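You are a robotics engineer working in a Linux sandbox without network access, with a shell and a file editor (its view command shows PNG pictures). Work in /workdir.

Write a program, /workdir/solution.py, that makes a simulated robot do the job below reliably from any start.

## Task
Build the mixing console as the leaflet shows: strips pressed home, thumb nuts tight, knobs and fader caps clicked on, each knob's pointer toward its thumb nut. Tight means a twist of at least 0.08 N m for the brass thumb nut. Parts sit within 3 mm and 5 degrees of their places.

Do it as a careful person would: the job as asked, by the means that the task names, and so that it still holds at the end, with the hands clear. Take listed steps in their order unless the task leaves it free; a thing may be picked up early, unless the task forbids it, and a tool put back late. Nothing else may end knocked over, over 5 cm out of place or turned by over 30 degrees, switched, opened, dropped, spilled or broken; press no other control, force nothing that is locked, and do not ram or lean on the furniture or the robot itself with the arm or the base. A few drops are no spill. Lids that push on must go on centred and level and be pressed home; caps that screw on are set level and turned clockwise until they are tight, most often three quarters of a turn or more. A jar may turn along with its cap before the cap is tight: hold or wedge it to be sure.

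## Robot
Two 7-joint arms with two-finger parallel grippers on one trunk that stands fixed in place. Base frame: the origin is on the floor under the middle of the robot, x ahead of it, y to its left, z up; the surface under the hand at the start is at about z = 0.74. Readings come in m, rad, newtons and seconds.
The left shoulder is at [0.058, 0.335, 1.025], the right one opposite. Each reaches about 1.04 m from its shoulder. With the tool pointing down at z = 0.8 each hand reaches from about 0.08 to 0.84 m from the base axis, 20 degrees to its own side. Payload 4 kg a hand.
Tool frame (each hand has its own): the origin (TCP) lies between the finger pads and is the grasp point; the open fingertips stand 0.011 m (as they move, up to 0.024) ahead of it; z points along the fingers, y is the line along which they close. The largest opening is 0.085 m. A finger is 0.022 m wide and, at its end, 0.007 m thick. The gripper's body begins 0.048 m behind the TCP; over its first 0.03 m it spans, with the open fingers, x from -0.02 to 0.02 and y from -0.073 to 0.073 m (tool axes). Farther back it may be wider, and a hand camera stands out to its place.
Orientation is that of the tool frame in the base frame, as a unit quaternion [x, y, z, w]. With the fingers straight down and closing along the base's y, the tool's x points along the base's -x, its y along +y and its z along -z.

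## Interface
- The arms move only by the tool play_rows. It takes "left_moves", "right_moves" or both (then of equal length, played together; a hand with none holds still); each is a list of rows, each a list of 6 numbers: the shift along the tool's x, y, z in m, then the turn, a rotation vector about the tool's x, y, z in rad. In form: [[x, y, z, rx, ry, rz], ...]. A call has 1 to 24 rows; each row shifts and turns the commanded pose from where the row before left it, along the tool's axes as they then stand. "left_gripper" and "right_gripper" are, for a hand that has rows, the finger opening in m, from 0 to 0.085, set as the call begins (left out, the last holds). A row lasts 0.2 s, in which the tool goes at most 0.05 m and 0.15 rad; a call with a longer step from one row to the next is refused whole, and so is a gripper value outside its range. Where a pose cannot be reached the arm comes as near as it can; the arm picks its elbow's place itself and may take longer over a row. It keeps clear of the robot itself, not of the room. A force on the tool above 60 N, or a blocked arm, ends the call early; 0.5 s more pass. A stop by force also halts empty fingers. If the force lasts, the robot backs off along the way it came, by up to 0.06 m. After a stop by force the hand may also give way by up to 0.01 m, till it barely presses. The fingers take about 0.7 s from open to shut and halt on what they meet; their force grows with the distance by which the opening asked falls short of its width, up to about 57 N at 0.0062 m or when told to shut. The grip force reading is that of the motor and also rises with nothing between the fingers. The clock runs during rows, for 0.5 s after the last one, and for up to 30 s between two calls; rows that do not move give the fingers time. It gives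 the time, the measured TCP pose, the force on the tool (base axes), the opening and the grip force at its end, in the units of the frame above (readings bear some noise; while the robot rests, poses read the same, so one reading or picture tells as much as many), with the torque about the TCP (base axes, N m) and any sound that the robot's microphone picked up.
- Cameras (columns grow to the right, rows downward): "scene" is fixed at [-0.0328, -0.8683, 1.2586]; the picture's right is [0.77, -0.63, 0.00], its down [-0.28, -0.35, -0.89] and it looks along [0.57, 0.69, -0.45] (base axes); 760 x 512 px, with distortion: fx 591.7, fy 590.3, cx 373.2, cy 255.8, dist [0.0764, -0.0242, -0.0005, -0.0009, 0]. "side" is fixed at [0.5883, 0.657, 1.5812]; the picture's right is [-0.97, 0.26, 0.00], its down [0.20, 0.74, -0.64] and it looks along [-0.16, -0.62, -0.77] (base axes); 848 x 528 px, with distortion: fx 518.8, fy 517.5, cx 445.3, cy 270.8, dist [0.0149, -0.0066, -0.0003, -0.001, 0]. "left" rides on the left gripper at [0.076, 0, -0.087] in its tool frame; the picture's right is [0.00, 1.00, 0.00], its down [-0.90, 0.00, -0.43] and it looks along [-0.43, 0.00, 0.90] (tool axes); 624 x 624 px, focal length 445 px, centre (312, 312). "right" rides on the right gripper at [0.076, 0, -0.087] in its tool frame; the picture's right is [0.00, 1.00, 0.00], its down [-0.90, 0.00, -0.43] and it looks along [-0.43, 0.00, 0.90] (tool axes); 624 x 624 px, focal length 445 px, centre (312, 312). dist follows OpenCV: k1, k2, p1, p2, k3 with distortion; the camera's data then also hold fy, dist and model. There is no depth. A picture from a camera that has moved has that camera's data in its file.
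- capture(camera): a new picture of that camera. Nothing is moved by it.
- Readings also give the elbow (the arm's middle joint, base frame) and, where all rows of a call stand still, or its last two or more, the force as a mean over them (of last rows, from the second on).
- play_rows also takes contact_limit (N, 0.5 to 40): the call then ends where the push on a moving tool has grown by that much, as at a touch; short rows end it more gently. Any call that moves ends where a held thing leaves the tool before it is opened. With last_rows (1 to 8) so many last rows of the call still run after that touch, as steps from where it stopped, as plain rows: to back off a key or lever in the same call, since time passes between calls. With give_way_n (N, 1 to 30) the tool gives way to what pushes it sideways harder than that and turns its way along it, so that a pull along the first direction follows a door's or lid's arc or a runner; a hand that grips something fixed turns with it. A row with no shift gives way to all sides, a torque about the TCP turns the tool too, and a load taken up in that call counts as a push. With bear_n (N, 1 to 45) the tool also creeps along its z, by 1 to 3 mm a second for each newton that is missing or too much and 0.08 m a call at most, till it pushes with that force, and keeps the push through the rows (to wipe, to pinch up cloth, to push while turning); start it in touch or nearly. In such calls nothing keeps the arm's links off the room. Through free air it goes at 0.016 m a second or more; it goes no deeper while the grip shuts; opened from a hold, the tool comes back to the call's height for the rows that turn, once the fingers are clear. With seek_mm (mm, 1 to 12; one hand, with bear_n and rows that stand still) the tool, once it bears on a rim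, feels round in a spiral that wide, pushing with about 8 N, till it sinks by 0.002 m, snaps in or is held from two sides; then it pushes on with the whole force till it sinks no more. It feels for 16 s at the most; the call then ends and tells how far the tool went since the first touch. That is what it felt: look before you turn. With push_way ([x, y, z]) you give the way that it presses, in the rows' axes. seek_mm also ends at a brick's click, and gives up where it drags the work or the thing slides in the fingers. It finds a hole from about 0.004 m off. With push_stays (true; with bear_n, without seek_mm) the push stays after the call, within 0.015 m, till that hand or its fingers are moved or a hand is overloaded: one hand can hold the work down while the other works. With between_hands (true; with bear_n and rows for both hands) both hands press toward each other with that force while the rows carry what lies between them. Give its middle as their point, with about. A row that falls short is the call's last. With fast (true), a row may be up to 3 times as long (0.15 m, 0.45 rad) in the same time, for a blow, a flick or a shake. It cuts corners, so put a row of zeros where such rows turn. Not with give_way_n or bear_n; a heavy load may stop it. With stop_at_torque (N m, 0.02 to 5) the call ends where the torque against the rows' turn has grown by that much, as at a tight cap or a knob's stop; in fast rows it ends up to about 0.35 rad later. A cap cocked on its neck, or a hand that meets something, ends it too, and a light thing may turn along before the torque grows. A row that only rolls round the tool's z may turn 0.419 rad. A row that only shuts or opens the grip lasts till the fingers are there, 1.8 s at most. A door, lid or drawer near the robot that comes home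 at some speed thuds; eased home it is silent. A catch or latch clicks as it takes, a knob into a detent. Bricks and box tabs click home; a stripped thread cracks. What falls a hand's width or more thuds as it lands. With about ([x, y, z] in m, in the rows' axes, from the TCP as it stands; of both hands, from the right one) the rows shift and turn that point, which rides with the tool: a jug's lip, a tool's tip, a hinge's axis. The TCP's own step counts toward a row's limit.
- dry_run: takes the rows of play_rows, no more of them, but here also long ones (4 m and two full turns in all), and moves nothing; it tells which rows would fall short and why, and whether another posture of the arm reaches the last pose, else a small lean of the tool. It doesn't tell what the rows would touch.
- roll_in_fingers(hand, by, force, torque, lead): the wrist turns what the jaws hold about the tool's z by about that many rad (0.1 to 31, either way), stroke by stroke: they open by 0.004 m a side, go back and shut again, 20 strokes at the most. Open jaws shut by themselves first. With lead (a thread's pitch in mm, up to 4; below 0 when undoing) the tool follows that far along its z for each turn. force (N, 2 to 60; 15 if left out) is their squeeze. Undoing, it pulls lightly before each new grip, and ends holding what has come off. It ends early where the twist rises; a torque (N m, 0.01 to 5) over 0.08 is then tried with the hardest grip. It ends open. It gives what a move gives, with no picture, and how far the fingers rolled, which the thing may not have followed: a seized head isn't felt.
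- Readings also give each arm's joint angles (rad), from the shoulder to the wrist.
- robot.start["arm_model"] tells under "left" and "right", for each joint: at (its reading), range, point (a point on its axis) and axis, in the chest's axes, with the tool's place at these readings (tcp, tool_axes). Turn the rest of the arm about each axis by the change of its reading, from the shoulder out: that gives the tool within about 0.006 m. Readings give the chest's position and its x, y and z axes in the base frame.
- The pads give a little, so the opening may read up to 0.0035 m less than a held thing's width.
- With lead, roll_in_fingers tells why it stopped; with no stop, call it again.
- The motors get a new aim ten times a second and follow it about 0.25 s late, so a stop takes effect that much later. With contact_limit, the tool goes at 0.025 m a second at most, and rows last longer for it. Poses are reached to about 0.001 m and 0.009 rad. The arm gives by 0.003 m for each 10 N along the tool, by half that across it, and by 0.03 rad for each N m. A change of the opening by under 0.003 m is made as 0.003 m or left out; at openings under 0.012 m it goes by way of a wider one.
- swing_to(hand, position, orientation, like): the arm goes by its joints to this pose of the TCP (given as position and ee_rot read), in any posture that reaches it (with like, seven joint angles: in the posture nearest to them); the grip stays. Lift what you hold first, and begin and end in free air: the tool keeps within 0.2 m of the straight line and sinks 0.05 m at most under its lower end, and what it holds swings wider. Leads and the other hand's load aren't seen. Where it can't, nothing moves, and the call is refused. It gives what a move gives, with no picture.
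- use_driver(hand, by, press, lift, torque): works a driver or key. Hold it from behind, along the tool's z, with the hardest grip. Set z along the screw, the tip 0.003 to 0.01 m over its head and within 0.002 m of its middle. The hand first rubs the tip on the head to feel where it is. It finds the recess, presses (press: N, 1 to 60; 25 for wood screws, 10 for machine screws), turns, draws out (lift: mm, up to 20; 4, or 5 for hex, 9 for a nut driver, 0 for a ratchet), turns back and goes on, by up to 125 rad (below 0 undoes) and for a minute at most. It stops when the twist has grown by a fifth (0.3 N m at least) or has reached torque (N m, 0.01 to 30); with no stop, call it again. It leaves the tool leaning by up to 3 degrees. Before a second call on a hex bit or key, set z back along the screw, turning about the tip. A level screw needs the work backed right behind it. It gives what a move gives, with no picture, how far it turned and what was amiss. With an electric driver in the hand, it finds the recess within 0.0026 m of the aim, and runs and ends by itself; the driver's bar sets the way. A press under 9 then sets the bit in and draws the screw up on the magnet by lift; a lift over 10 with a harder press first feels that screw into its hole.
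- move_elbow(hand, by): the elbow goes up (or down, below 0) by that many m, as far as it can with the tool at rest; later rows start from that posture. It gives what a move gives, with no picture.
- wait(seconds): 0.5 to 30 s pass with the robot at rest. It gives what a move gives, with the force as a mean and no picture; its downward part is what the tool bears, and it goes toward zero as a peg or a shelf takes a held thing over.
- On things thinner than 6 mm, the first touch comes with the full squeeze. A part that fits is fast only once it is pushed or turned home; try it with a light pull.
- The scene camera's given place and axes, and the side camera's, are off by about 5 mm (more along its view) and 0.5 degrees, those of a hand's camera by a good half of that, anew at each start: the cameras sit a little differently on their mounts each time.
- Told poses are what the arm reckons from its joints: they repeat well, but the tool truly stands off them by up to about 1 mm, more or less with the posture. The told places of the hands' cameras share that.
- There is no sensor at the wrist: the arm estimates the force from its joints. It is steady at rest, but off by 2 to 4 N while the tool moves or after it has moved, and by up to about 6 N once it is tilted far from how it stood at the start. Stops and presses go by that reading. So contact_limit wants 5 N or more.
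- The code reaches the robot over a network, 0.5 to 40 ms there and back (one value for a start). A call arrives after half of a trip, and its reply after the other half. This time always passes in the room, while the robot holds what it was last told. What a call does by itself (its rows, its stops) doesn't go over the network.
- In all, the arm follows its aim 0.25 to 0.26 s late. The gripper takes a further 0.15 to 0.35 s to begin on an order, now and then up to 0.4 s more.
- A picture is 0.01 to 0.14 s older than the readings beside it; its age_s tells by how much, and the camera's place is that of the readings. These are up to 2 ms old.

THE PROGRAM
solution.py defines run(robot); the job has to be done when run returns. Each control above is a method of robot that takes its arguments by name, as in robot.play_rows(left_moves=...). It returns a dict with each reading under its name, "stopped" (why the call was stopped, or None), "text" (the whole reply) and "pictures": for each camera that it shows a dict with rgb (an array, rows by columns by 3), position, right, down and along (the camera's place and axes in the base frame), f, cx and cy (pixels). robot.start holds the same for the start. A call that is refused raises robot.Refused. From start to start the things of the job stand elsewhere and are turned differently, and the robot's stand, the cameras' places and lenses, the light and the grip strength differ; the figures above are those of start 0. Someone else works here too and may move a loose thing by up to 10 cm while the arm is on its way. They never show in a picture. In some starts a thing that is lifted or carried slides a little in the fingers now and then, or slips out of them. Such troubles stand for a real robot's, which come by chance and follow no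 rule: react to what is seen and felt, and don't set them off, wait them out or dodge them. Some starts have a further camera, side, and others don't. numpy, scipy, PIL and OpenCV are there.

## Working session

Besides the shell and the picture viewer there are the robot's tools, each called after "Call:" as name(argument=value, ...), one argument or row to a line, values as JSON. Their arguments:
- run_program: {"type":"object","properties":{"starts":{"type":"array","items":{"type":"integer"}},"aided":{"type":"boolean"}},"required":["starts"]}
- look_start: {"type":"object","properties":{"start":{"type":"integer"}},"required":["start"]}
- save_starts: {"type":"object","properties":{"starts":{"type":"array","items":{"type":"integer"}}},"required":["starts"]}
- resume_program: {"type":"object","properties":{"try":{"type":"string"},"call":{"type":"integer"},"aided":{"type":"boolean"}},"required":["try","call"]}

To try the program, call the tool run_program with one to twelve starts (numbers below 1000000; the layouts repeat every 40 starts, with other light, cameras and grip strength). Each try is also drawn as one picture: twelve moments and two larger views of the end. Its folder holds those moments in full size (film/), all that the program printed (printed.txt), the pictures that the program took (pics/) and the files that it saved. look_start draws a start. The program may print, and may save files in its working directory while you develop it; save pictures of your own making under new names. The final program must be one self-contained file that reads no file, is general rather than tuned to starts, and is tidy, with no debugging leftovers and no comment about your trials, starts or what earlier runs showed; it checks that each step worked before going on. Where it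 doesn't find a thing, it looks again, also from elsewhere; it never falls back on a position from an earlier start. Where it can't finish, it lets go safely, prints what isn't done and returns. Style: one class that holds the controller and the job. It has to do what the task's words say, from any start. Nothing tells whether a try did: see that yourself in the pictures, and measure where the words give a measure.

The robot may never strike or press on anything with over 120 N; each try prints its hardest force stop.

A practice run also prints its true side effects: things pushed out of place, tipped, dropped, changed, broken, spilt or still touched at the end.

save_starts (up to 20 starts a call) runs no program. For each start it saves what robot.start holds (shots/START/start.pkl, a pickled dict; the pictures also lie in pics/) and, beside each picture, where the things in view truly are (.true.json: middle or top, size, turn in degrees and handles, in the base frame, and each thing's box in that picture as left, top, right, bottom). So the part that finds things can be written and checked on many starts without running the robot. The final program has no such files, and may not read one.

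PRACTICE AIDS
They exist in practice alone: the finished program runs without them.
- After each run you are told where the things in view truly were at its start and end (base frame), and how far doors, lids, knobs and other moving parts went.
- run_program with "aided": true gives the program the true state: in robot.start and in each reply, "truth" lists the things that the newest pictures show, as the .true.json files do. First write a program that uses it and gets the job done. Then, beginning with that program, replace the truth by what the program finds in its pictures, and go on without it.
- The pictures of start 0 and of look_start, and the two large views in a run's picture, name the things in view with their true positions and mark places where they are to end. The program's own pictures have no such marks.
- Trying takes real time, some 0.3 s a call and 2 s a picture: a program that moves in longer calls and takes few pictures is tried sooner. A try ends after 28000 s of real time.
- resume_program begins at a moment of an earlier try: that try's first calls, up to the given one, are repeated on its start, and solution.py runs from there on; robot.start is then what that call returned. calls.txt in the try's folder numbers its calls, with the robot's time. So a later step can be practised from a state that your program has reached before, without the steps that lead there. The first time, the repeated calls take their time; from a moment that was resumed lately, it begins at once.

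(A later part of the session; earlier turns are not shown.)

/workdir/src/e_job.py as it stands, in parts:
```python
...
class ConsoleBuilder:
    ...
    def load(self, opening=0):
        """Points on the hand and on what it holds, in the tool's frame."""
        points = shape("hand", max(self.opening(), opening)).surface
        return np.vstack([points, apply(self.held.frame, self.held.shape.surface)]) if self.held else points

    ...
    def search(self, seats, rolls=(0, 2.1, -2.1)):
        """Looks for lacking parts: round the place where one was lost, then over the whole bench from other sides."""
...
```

```bash
cd /workdir && grep -n "TWIST" runs/033_start1289/log.txt; n=$(grep -n "TWIST" runs/033_start1289/log.txt | head -1 | cut -d: -f1); sed -n "$((n-62)),$((n+1))p" runs/033_start1289/log.txt | cut -c1-200; cd runs/030_start1289; python3 - <<'EOF'
import glob,json,re
L=sorted((int(re.search(r'(\d+)_',f).group(1)),f) for f in glob.glob('pics/*.json') if 'left' in f or 'right' in f)
print(' '.join('%d%s%s'%(n,f.split('_')[1][0],[round(x,2) for x in json.load(open(f))['position']]) for n,f in L if 28<n<330))
EOF
```

```text
569: TWIST -20.1
580: TWIST -9.9
  aim ('[592.5 35.2 824.0|0.6 t0.0]', 'held', '[0.9 0.1 28.6|90.2 t0.0]')
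   c365 t1257 l n1  [593.0 34.7 837.3|0.7 t0.1] w22.1 [-0.1 -0.9  0.9] q0.3,1.0,-0.5 r2.35/2.62 
   c366 t1258 l n1  [592.3 35.7 836.2|0.7 t0.4] w22.1 [ 0.1 -0.4 -0.1] q0.3,1.0,-0.5 r2.35/2.62 
   c367 t1258 l n1  [592.3 35.4 836.5|0.6 t0.3] w22.1 [ 0.3 -0.6 -0.9] q0.3,1.0,-0.5 r2.35/2.62 
   c368 t1260 l n4 L [592.4 34.9 825.0|0.6 t0.2] w22.1 [ 0.2 -1.2  1.6] q0.3,1.0,-0.5 r2.35/2.62 ['stopped in row 4 (left hand): the force on the tool changed by as much as was asked; the commanded po
   c369 t1261 l n1  [592.4 34.9 824.9|0.6 t0.2] w22.1 [-0.9 -0.5  5.4] q0.3,1.0,-0.5 r2.35/2.62 
   c370 t1261 l n1  [592.3 34.9 824.8|0.7 t0.3] w22.1 [-1.   0.8  9.6] q0.3,1.0,-0.5 r2.34/2.61 
   c371 t1262 l n1  [592.2 34.9 824.7|0.6 t0.4] w22.1 [-1.1  0.1 13.1] q0.3,1.0,-0.5 r2.34/2.62 
   c372 t1263 l n1  [592.2 35.1 823.7|0.7 t0.5] w22.1 [-2.7  1.3 17.2] q0.3,1.0,-0.5 r2.34/2.61 ['heard: snap']
   c373 t1264 l n1  [592.3 35.1 823.7|0.6 t0.3] w22.1 [-0.6 -0.6  4.1] q0.3,1.0,-0.5 r2.34/2.62 
   c374 t1265 l n1  [592.2 35.2 821.6|0.6 t0.3] w30.7 [ 0.2 -0.7  1.4] q0.3,1.0,-0.5 r2.35/2.62 
   c375 t1266 l n1  [591.9 35.1 866.3|0.6 t0.3] w30.7 [0.8 0.  1.2] q0.3,0.9,-0.5 r2.37/2.62 
   c376 PIC v058 check_seat
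      fit console [ 0.1 -0.1  0.4  0.  -0.  -0.6] 1261 0.74
      fit strip [-0.1  0.1  0.   0.   0.  -2.4] 239 0.78
      fit large knob [ 0.  -0.1 -0.3  0.  -0.   3.4] 145 0.97
== bring small knob red call 376 real 1641
 pick small knob [558.0 369.2 740.0|33.0 t0.0] left tool [558.0 369.2 768.1|-57.0 t0.0] rest None
   c377 t1272 l n24  [571.6 227.2 862.0|174.4 t0.5] w27.6 [ 1.  -1.5  1.6] q0.3,0.7,0.2 r0.04/-0.11 
   c378 t1276 l n18  [557.4 369.7 838.7|-56.9 t0.3] w27.6 [-0.7 -0.6  1. ] q0.4,0.8,0.8 r-1.55/-2.08 
   c379 PIC v059 examine
      fit small knob [  0.3  -0.4  -0.   -0.   -0.  -19.5] 119 0.94
  examine [557.3 369.3 740.0|34.9 t0.0]
   c380 t1278 l n2  [557.6 369.2 812.5|-55.3 t0.3] w27.6 [-0.6  1.2  2.5] q0.4,0.8,0.8 r-1.55/-2.11 
   c381 t1279 l n1  [557.0 369.3 790.5|-54.9 t0.1] w27.6 [0.9 0.  1.2] q0.4,0.8,0.7 r-1.53/-2.11 
   c382 t1280 l n1  [557.6 369.8 790.5|-55.3 t0.3] w27.6 [ 0.2 -0.6  0.7] q0.4,0.8,0.7 r-1.52/-2.10 
   c383 t1280 l n1  [557.2 368.4 790.5|-55.3 t0.4] w27.6 [0.4 0.1 0.4] q0.4,0.8,0.7 r-1.52/-2.12 
   c384 t1282 l n6 L [557.6 369.2 768.4|-54.9 t0.3] w27.6 [ 0.5 -0.2  1.8] q0.3,0.9,0.7 r-1.51/-2.12 
   c385 t1284 l n1  [557.5 369.1 768.4|-54.9 t0.3] w16.1 [ 0.5 -0.1  1.9] q0.3,0.9,0.7 r-1.51/-2.12 
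   c386 t1285 l n3 L [557.2 369.6 788.2|-54.9 t0.3] w16.1 [ 0.7 -0.7 -0.1] q0.4,0.9,0.7 r-1.53/-2.11 
   c387 t1290 l n20  [558.1 160.7 853.4|-179.7 t0.2] w16.1 [0.  0.3 0.3] q0.5,0.7,0.2 r-0.19/-0.34 
   c388 t1291 l n3 L [558.3 161.0 840.2|-179.5 t0.2] w16.1 [ 1.4 -1.3  2.1] q0.5,0.7,0.2 r-0.19/-0.35 
   c389 PIC v060 aim
      fit console [ 0.6  0.8  0.3 -0.  -0.  -1.3] 883 0.70
      fit small knob [-1.9 -0.6  0.  -0.  -0.  18.3] 31 0.60
      fit strip [ 0.  -0.1 -0.  -0.   0.  -0.2] 144 0.76
  aim ('[560.8 161.1 824.5|-178.5 t0.0]', 'held', '[-1.6 -0.6 28.4|-88.9 t0.0]')
   c390 t1293 l n1  [560.8 161.1 838.2|-178.5 t0.4] w16.1 [ 0.3 -0.3  1.5] q0.5,0.7,0.2 r-0.20/-0.35 
   c391 t1293 l n1  [560.4 161.0 838.1|-178.5 t0.2] w16.1 [-0.7  0.1  0.3] q0.5,0.7,0.2 r-0.20/-0.36 
   c392 t1294 l n1  [560.5 161.0 838.0|-178.5 t0.1] w16.1 [-0.6  0.1  0.4] q0.5,0.7,0.2 r-0.20/-0.36 
   c393 PIC v061 aim
      fit console [-0.1  0.2 -0.2 -0.   0.  -0.3] 895 0.72
      fit small knob [-0.1 -0.3  0.   0.  -0.   0.2] 31 0.60
      fit strip [ 0.  -0.1 -0.  -0.   0.  -0.4] 156 0.79
  aim ('[560.8 161.1 824.3|-178.6 t0.0]', 'held', '[-1.7 -0.8 28.4|-88.9 t0.0]')
   c394 t1296 l n1  [561.3 161.6 837.9|-178.5 t0.2] w16.1 [-0.7 -0.3  0.2] q0.5,0.7,0.2 r-0.20/-0.36 
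   c395 t1297 l n1  [560.5 161.1 838.0|-178.5 t0.4] w16.1 [ 0.3 -0.3  1.5] q0.5,0.7,0.2 r-0.20/-0.35 
   c396 t1297 l n1  [561.3 160.3 837.8|-178.5 t0.2] w16.1 [ 0.2 -0.6  1.7] q0.5,0.7,0.2 r-0.20/-0.36 
   c397 t1299 l n4 L [560.7 160.7 831.1|-178.5 t0.2] w16.1 [0.7 0.  0.4] q0.5,0.7,0.2 r-0.20/-0.36 ['stopped in row 4 (left hand): the force on the tool changed by as much as was asked; the commanded 
   c398 t1300 l n1  [560.7 160.7 828.0|-178.5 t0.1] w16.1 [ 0.4 -0.4  2. ] q0.5,0.7,0.2 r-0.20/-0.36 
   c399 t1300 l n1  [560.2 160.9 824.7|-178.5 t0.2] w16.1 [1.4 0.2 2.4] q0.5,0.7,0.2 r-0.20/-0.36 
   c400 t1301 l n1  [560.5 160.9 824.1|-178.5 t0.0] w16.1 [-1.5 -0.7  5.3] q0.5,0.8,0.2 r-0.20/-0.36 
   c401 t1302 l n1  [560.4 160.8 824.0|-178.5 t0.2] w16.1 [-2.2  0.4 11. ] q0.5,0.7,0.2 r-0.20/-0.36 
   c402 t1303 l n1  [560.4 160.8 823.9|-178.4 t0.3] w16.1 [-2.2  1.3 14.1] q0.5,0.7,0.2 r-0.20/-0.36 
   c403 t1303 l n1  [560.0 161.3 822.9|-178.5 t0.4] w16.1 [-3.2  1.2 17.4] q0.5,0.7,0.2 r-0.20/-0.36 ['heard: snap']
   c404 t1304 l n1  [560.1 161.2 823.0|-178.5 t0.3] w16.1 [-0.4  0.6  5.6] q0.5,0.7,0.2 r-0.20/-0.36 
   c405 t1306 l n1  [560.1 161.3 823.0|-178.5 t0.4] w24.7 [1.1 0.  1.7] q0.4,0.7,0.2 r-0.19/-0.35 
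   c406 t1306 l n1  [559.7 161.6 866.5|-178.5 t0.5] w24.7 [ 1.3 -0.6 -0.3] q0.5,0.7,0.2 r-0.21/-0.35 
   c407 PIC v062 check_seat
      fit console [ 0.3 -0.3 -0.   0.  -0.   1. ] 1371 0.75
      fit strip [ 0.  -0.1 -0.  -0.  -0.  -0.6] 251 0.76
      fit small knob [-0.  -0.  -0.2 -0.   0.  15.1] 115 0.97
 TWIST -20.1
   c408 t1308 l n1  [559.2 161.5 845.7|-179.5 t0.1] w24.7 [ 0.9 -0.6  1.7] q0.5,0.7,0.2 r-0.20/-0.34 
31r[0.47, 0.1, 1.05] 34r[0.6, 0.12, 1.05] 36r[0.56, -0.0, 1.05] 39r[0.63, -0.22, 0.97] 51r[0.61, 0.16, 0.95] 62r[0.53, -0.03, 1.13] 64r[0.53, 0.05, 1.09] 67r[0.57, 0.17, 1.1] 69r[0.44, 0.14, 1.09] 73l[0.6, 0.16, 0.98] 85l[0.61, 0.16, 0.95] 101l[0.6, 0.16, 0.95] 103l[0.61, 0.25, 0.97] 115l[0.61, 0.12, 0.95] 130l[0.61, 0.12, 0.95] 132l[0.62, 0.31, 0.97] 135l[0.53, 0.31, 0.97] 145l[0.61, 0.08, 0.95] 152l[0.61, 0.08, 0.95] 156l[0.59, 0.08, 0.96] 163l[0.59, 0.08, 0.96] 169l[0.58, 0.08, 0.96] 176l[0.57, 0.08, 0.97] 183l[0.58, 0.08, 0.97] 187l[0.56, 0.08, 0.97] 192l[0.55, 0.08, 0.97] 198l[0.55, 0.08, 0.97] 204l[0.54, 0.08, 0.97] 211l[0.54, 0.08, 0.98] 218l[0.54, 0.08, 0.98] 226l[0.53, 0.08, 0.98] 230l[0.51, 0.08, 0.98] 237l[0.51, 0.08, 0.98] 244l[0.5, 0.08, 0.98] 250l[0.5, 0.08, 0.98] 256l[0.5, 0.08, 0.98] 262l[0.5, 0.08, 0.97] 270l[0.54, 0.15, 1.14] 282l[0.6, 0.28, 0.97] 293l[0.61, 0.08, 0.95] 304l[0.6, 0.08, 0.95] 309r[0.66, -0.12, 0.97] 311r[0.63, -0.12, 0.94] 321r[0.61, -0.19, 0.9] 327r[0.55, -0.15, 0.95]
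```

```bash
cd /workdir/runs/030_start1289 && python3 - <<'EOF'
import cv2,numpy as np,json,glob
ims=[]
for n in (135,145,152,156,163,176,192,230,262,270,282,293):
    f=glob.glob('pics/%03d_*.png'%n)[0]; d=json.load(open(f[:-3]+'json')); print(n,d['position'],d['along'],d['right'])
    im=cv2.resize(cv2.imread(f),(400,400),interpolation=cv2.INTER_AREA); cv2.putText(im,str(n),(5,25),0,0.8,(255,0,255),2); ims.append(im)
cv2.imwrite('/tmp/a.png',np.vstack([np.hstack(ims[i:i+4]) for i in (0,4,8)]))
EOF
```

```text
135 [0.5335, 0.3113, 0.9662] [-0.4271, -0.0217, -0.904] [0.0452, -0.9989, 0.0026]
145 [0.6055, 0.0776, 0.951] [-0.4314, -0.0042, -0.9022] [0.0129, -0.9999, -0.0015]
152 [0.6106, 0.0779, 0.95] [-0.4267, -0.0022, -0.9044] [0.0122, -0.9999, -0.0033]
156 [0.587, 0.078, 0.9595] [-0.2786, -0.0047, -0.9604] [0.0136, -0.9999, 0.0009]
163 [0.5854, 0.079, 0.9608] [-0.274, -0.0067, -0.9617] [0.0134, -0.9999, 0.0031]
176 [0.5745, 0.0779, 0.9653] [-0.198, 0.0015, -0.9802] [0.0145, -0.9999, -0.0043]
192 [0.5496, 0.0768, 0.9731] [0.0069, -0.0014, -1.0] [0.013, -0.9999, 0.0014]
230 [0.5137, 0.0761, 0.977] [0.2831, -0.0, -0.9591] [0.0059, -1.0, 0.0018]
262 [0.4966, 0.077, 0.975] [0.3971, 0.013, -0.9177] [0.0163, -0.9999, -0.0071]
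270 [0.5353, 0.1506, 1.1368] [0.0184, -0.427, -0.9041] [0.9997, 0.0269, 0.0077]
282 [0.5994, 0.2751, 0.9722] [-0.4235, -0.0789, -0.9024] [0.1785, -0.984, 0.0022]
293 [0.6052, 0.0787, 0.9503] [-0.4314, -0.0091, -0.9021] [0.0153, -0.9999, 0.0028]
```

View /tmp/a.png

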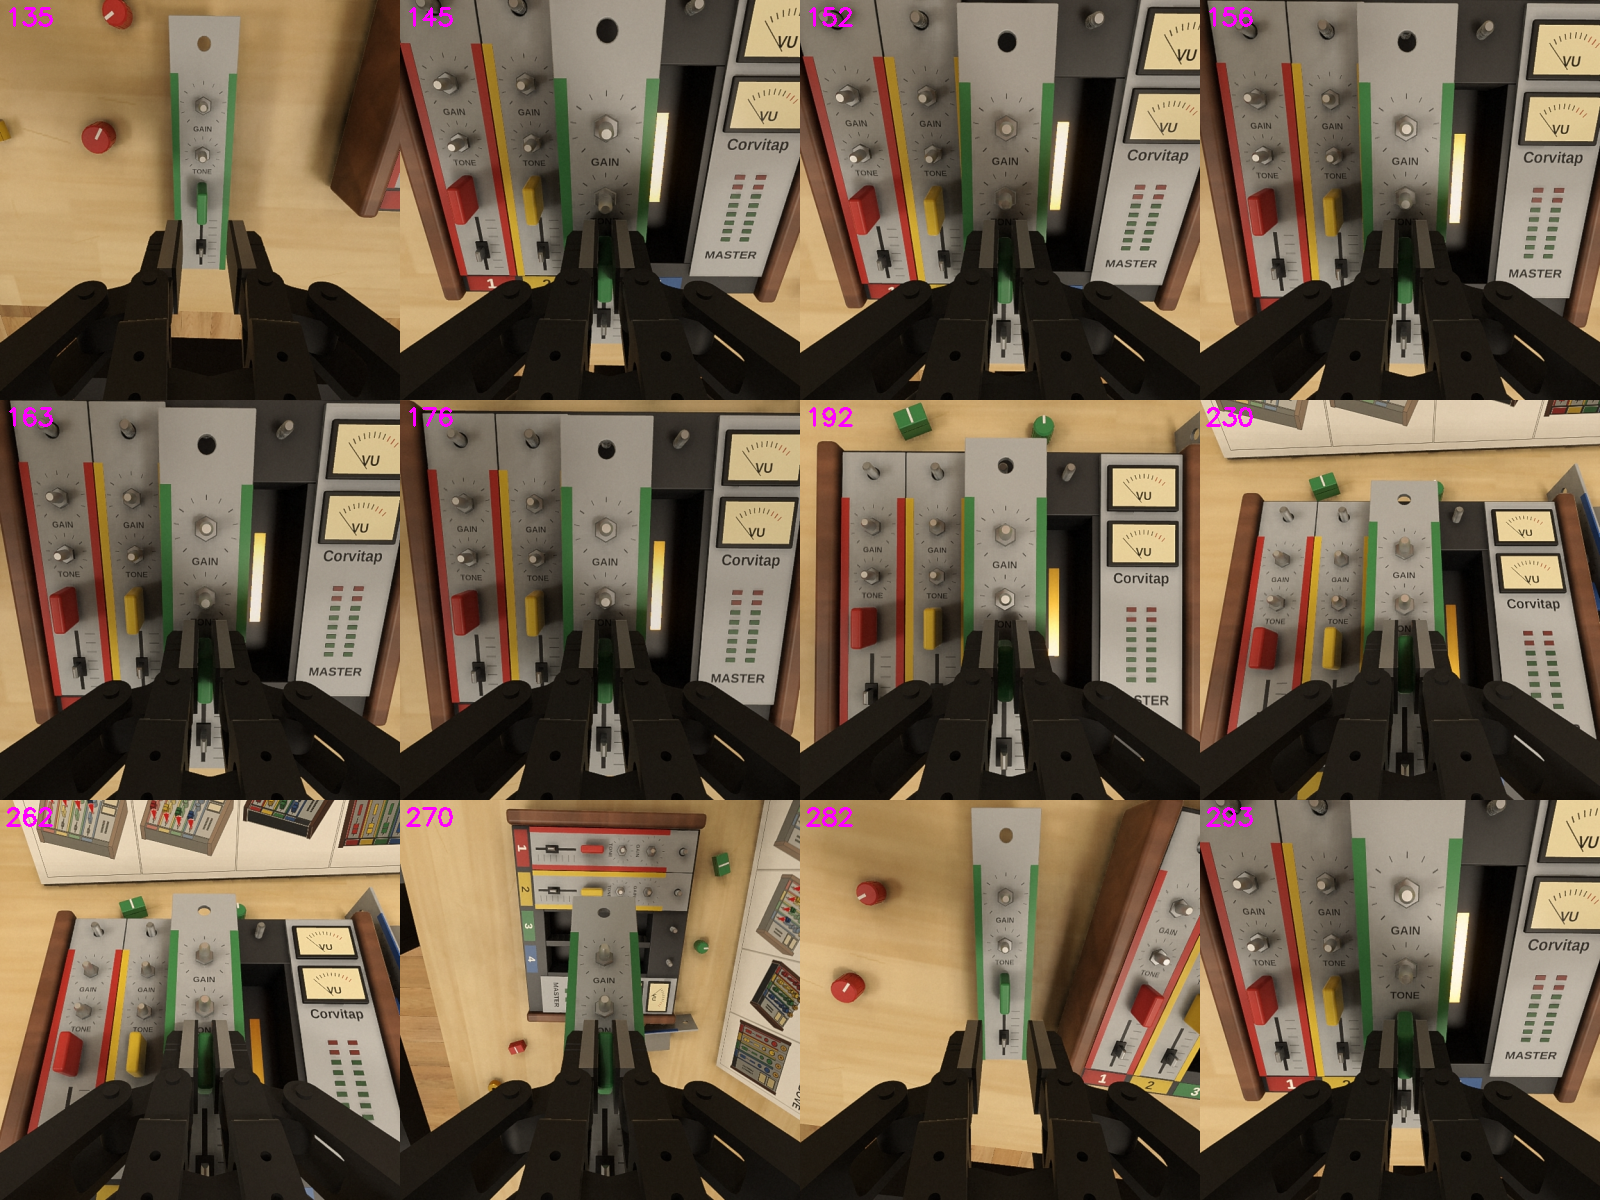

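```bash
cd /workdir && wc -l src/*.py solution.py && cat dev/build.py && sed -n 1,260p src/e_job.py
```

```text
   324 src/a_shapes.py
   167 src/b_vision.py
   464 src/c_find.py
   362 src/d_plan.py
   703 src/e_job.py
  2113 solution.py
  4133 total
import sys,glob,os
src=''.join(open(f).read() for f in sorted(glob.glob('/workdir/src/?_*.py')))
if len(sys.argv)>1:
    src+=open('/workdir/dev/wrap.py').read()
    if len(sys.argv)>2: src+='SAVED=%r\n'%open(sys.argv[2],'rb').read()+'def restore(d):\n    vars(d).update(unpack(pickle.loads(SAVED)))\n'
    src+=open(sys.argv[1]).read() if os.path.exists(sys.argv[1]) else 'def MAIN(d):\n    '+sys.argv[1].replace('\\n','\n    ')+'\n'
compile(src,'solution.py','exec')
open('/workdir/solution.py','w').write(src); print(len(src.splitlines()),'lines')


# The job

# Left-hand poses (x, y, z, forward lean, spin) from which its camera covers its half of the bench.
SURVEY = ((0.60, 0.14, 1.12, 0.12, 0.0), (0.63, 0.35, 1.12, 0.12, 0.45), (0.44, 0.34, 1.15, -0.15, 0.6))
SEARCH_SPOTS = [(x, y) for row, y in enumerate((0.5, 0.17, -0.17, -0.5)) for x in (0.35, 0.6, 0.85)[::(-1) ** row]]
ELBOW_UP = [0.0, 0.5, 0.0, 1.5, 0.0, 1.2, 2.2]
GRIPPED_PUSH, FULL_PUSH = 27.0, 47.0  # N; under more than the first, a small part slides between the fingers.
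PUSH_GIVE = 0.65 * MM  # The most that the arm gives for each newton.
GRIP_GIVE = 0.08  # rad by which the console lags behind the fingers that turn it.
NUT_TORQUE = 0.16  # N m, twice what counts as tight.
POINTER_SLACK = 0.04  # rad
PATIENCE = 4500.0  # s after which nothing is tried any more.
OVERREACH = 3.5 * MM  # A grasp that turns a small part over is shallow, so the hand aims a little past it.


def name_of(kind, bay):
    return f"thumb nut of the {COLOURS[bay]} strip" if kind == "nut" else f"{COLOURS[bay]} {kind}"


def family(kind, colour):
    """What a part has in common with those that it may be mistaken for."""
    return hue(kind, colour), kind == "strip"


def without(things, thing):
    return [other for other in things if other is not thing]


def is_near(frame, other, distance, angle):
    change = inverse(frame) @ other
    return np.linalg.norm(change[:3, 3]) < distance and np.linalg.norm(rotation_vector(change[:3, :3])) < angle


class ConsoleBuilder:
    """Drives the two arms, one at a time, and keeps a map of where every thing is."""

    def __init__(self, robot):
        self.robot, self.state = robot, robot.start
        self.hand = None
        self.snaps = 0  # How many more snaps than pops were heard since a part was brought to its seat.
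        self.popped = False  # Whether a fit was heard to come loose.
        self.mounts, self.tones = {hand: np.eye(4) for hand in HANDS}, {}
        self.console = self.leaflet = self.bench = self.held = None
        self.loose, self.fitted = [], {}
        self.lead = None  # Where a part was last lost from the map.
        self.blanks = []  # Places where a close look showed nothing.
        self.misgrips = []  # Tool poses at which a grip failed.

    # Moving

    def call(self, control, **arguments):
        self.state = getattr(self.robot, control)(**arguments)
        heard = "".join(line for line in self.state["text"].splitlines() if line.startswith("heard"))
        self.snaps += heard.count("snap") - heard.count("pop")
        self.popped |= "pop" in heard
        return self.state

    def tool(self):
        axes = Rotation.from_quat(self.state[self.hand + "_ee_rot"]).as_matrix()
        return pose(axes, self.state[self.hand + "_position"])

    def roll(self, hand):
        return self.state[hand + "_joint angles"][6] * (1 if hand == "left" else -1)

    def opening(self):
        return round(max(self.state[self.hand + "_width"], 0), 3)

    def force(self):
        return np.array(self.state[self.hand + "_wrist_force"])

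    def play(self, rows, opening=None, **options):
        """Plays rows on the working hand, in as many calls as they need; False if it was stopped."""
        if opening is not None:
            options[self.hand + "_gripper"] = float(opening)
        for first in range(0, len(rows), 24):
            options[self.hand + "_moves"] = np.array(rows[first:first + 24], float).tolist()
            stopped = self.call("play_rows", **options)["stopped"]
            self.check_hold()
            if stopped:
                return False
        return True

    def check_hold(self):
        """Raises if the held part has left the fingers or turned over between them."""
        gone = "left the tool" in self.state["text"] or self.opening() < 3 * MM
        if self.held and (gone or abs(self.opening() - self.held.width) > 3 * MM):
            kind, self.held.width = self.held.kind, self.opening()
            if gone:
                self.held = None
                self.lose_track(self.tool()[:3, 3])
            raise RuntimeError(f"the {kind} has slipped")

    def glide(self, frames, opening=None, stride=0.048, **options):
        """Moves the tool straight from pose to pose; False if it was stopped."""
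        rows, here = [], self.tool()
        for frame in frames:
            shift, turn = frame[:3, 3] - here[:3, 3], rotation_vector(here[:3, :3].T @ frame[:3, :3])
            count = int(max(np.linalg.norm(shift) / stride, np.linalg.norm(turn) / 0.148)) + 1
            rows += [np.r_[shift @ here[:3, :3] @ rotation(turn * i / count), turn] / count for i in range(count)]
            here = frame
        return self.play(rows, opening, **options)

    def nudge(self, shift):
        """Shifts the tool's aim, which a blocked tool turns into a push."""
        return self.play([np.r_[shift @ self.tool()[:3, :3], 0, 0, 0]])

    def settle(self, frame):
        """Brings the tool to a pose nearby, as exactly as it will go across the fingers."""
        for _ in range(3):
            self.glide([frame])
            frame = backed(frame, (inverse(self.tool()) @ frame)[2, 3])
            if is_near(self.tool(), frame, 0.3 * MM, 0.005):
                break

    def feel(self, frame, limit=6.0, stride=0.004):
        """Moves slowly to a pose; False if the tool met something on the way."""
        return self.glide([frame], stride=stride, contact_limit=limit)

    def grip(self, opening):
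        self.play([np.zeros(6)], opening)

    def load(self, opening=0):
        """Points on the hand and on what it holds, in the tool's frame."""
        points = shape("hand", max(self.opening(), opening)).surface
        return np.vstack([points, apply(self.held.frame, self.held.shape.surface)]) if self.held else points

    def floor(self):
        """A plan of the heights over the table that the hand and its load have to keep."""
        heights = height_plan(self.assembly() + self.loose if self.console else [])
        return np.maximum(cv2.dilate(heights, np.ones((9, 9), np.uint8)) + 0.009, 0.026 if self.held else 0.095)

    def travel(self, goal, opening=None):
        """Takes the tool to a pose by a route over all things, and checks that it got there."""
        for attempt in range(2):
            if attempt or self.state[self.hand + "_joint angles"][1] < 0:
                self.straighten()
            route = plan_route(self.hand, self.tool(), goal, self.roll(self.hand), self.load(opening or 0),
                               self.floor(), [self.leaflet] if self.leaflet else [], self.held is not None)
            if route and not self.glide(route, opening, 0.034 if self.held else 0.048):
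                raise RuntimeError("the hand met something on its way")
            if is_near(self.tool(), goal, 5 * MM, 0.04):
                return
        raise RuntimeError("the hand did not get to where it was sent")

    def straighten(self):
        """Brings the arm into the posture that the plans assume, high over the bench."""
        side = np.sign(SHOULDERS[self.hand][1])
        frame = tool_frame([0.56, side * 0.3, 1.1, 0, 0, side * 0.9])
        self.glide([shifted(self.tool(), np.clip(frame[2, 3] - self.tool()[2, 3], 0, 0.15) * UP)])
        self.call("swing_to", hand=self.hand, position=frame[:3, 3].tolist(), like=ELBOW_UP,
                  orientation=Rotation.from_matrix(frame[:3, :3]).as_quat().tolist())

    def park(self):
        """Takes the working hand out to its own side."""
        place = np.array([0.47, np.sign(SHOULDERS[self.hand][1]) * 0.6, 0.98])
        self.travel(vantage(self.hand, place, 0, np.clip(self.roll(self.hand), -1.5, 1.5), []))

    def use(self, hand):
        if self.hand not in (None, hand):
            self.park()
        self.hand = hand

    def effort(self, hand, frames):
        """A cost for getting a hand to poses, and for gripping where that has failed before."""
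        repeats = sum(np.abs((frames - failed) * [1, 1, 1, 25]).max((-1, -2)) < 0.3 for failed in self.misgrips)
        return 0.8 * (hand != self.hand) + 0.1 * np.abs(posture(hand, frames).roll - self.roll(hand)) + 4 * repeats

    # Looking

    def assembly(self):
        return [self.console] + [moved(part, self.console.frame @ part.frame) for part in self.fitted.values()]

    def fixed(self):
        return self.assembly() + ([self.leaflet] if self.leaflet else [])

    def large_things(self):
        return self.fixed() + [part for part in self.loose if part.kind == "strip"]

    def picture(self):
        picture = self.robot.capture(camera=self.hand)["pictures"][self.hand]
        return picture, make_thing("hand", self.opening(), self.tool())

    def look(self):
        picture, hand = self.picture()
        return make_view(picture, self.mounts[self.hand], self.tones[self.hand], hand)

    def look_at(self, point, distance, roll):
        """A view of a place by whichever hand has the easier way there, or None."""
        frames = {hand: vantage(hand, point, distance, roll, self.large_things())
                  for hand in ([self.hand] if self.held else HANDS)}
        hands = [hand for hand in frames if frames[hand] is not None]
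        if not hands:
            return None
        self.use(min(hands, key=lambda hand: self.effort(hand, frames[hand]) + 8 * frames[hand][2, 2]))
        self.travel(frames[self.hand], None if self.held else 0.085)
        return self.look()

    def rolls(self):
        """Wrist rolls for views from three sides, the nearest first."""
        return np.array([2.1, 0, -2.1]) * np.copysign(1, self.roll(self.hand))

    def sweep(self, hand, poses, ahead):
        """Views of the bench from one hand; they also give the table's tone in its camera."""
        self.hand, side = hand, np.sign(SHOULDERS[hand][1])
        shots = [self.picture()]
        for x, y, z, lean, spin in poses:
            self.travel(tool_frame([x + ahead, side * y, z, 0, -lean, side * spin]), 0.085)
            shots.append(self.picture())
        self.tones[hand] = table_tone([picture for picture, _ in shots])
        return [make_view(picture, self.mounts[hand], self.tones[hand], fingers) for picture, fingers in shots]

    def calibrate(self, hand, views):
        """Finds how the hand's camera really sits, from views of the console at three wrist rolls."""
        self.use(hand)
        views = list(views)
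        for distance in (0.17, 0.22):
            for roll in self.rolls():
                frame = vantage(hand, middle(self.console) + 0.02 * UP, distance, roll, self.fixed())
                if frame is not None:
                    self.travel(frame)
                    views.append(self.look())
            fit = fit_edges(views, [self.console], [], [0.006, 0.006, 0, 0, 0, 0.02], (16, 9, 5, 3),
                            mount_slack=[0.005] * 3 + [0.01] * 3)
            if fit.share > 0.45:
                self.console, self.mounts[hand] = moved(self.console, fit.frame), self.mounts[hand] @ fit.mount
                return [moved(view, view.frame @ fit.mount) for view in views]
        raise RuntimeError(f"the {hand} camera's views of the console do not agree")

    def survey(self):
        """Finds the console and the leaflet, calibrates the cameras and maps the parts."""
        for ahead in (0, -0.06):
            views = {"right": self.sweep("right", SURVEY, ahead), "left": self.sweep("left", SURVEY[::-1], ahead)}
            self.console = find_console(views["left"] + views["right"])
            if self.console:
                break
            self.park()
        else:
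            raise RuntimeError("the console is not in sight")
        self.leaflet = find_leaflet(views["left"] + views["right"], [self.console])
        self.hand = "right"
        self.take_in(self.calibrate("left", views["left"]) + self.calibrate("right", views["right"]))
        self.search(SEATS, rolls=(0,))
        corners = np.vstack([apply(thing.frame, thing.shape.corners) for thing in [self.console, *self.loose]])
        self.bench = cv2.convexHull(corners[:, :2].astype(np.float32))[:, 0].astype(float)

    def wanted(self, colour):
        """The kinds of small part that show in a colour and are still to be fitted."""
        return [kind for kind in PARTS
                if any(hue(kind, bay) == colour and (kind, bay) not in self.fitted for bay in COLOURS)]

    def candidates(self, kind, bay):
        """The parts in the map that would do for a seat: those on the console first, then the nearest."""
        parts = [part for part in self.loose if part.sure and part.kind == kind and part.colour in (bay, None)]
        return sorted(parts, key=lambda part: np.linalg.norm(middle(part) - self.tool()[:3, 3]) - 100 * clearance(part))

    def surplus(self, kind, bay):
        """How many more parts of a sort the map holds than are still needed."""
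        bays = COLOURS if kind == "nut" else [bay]
```

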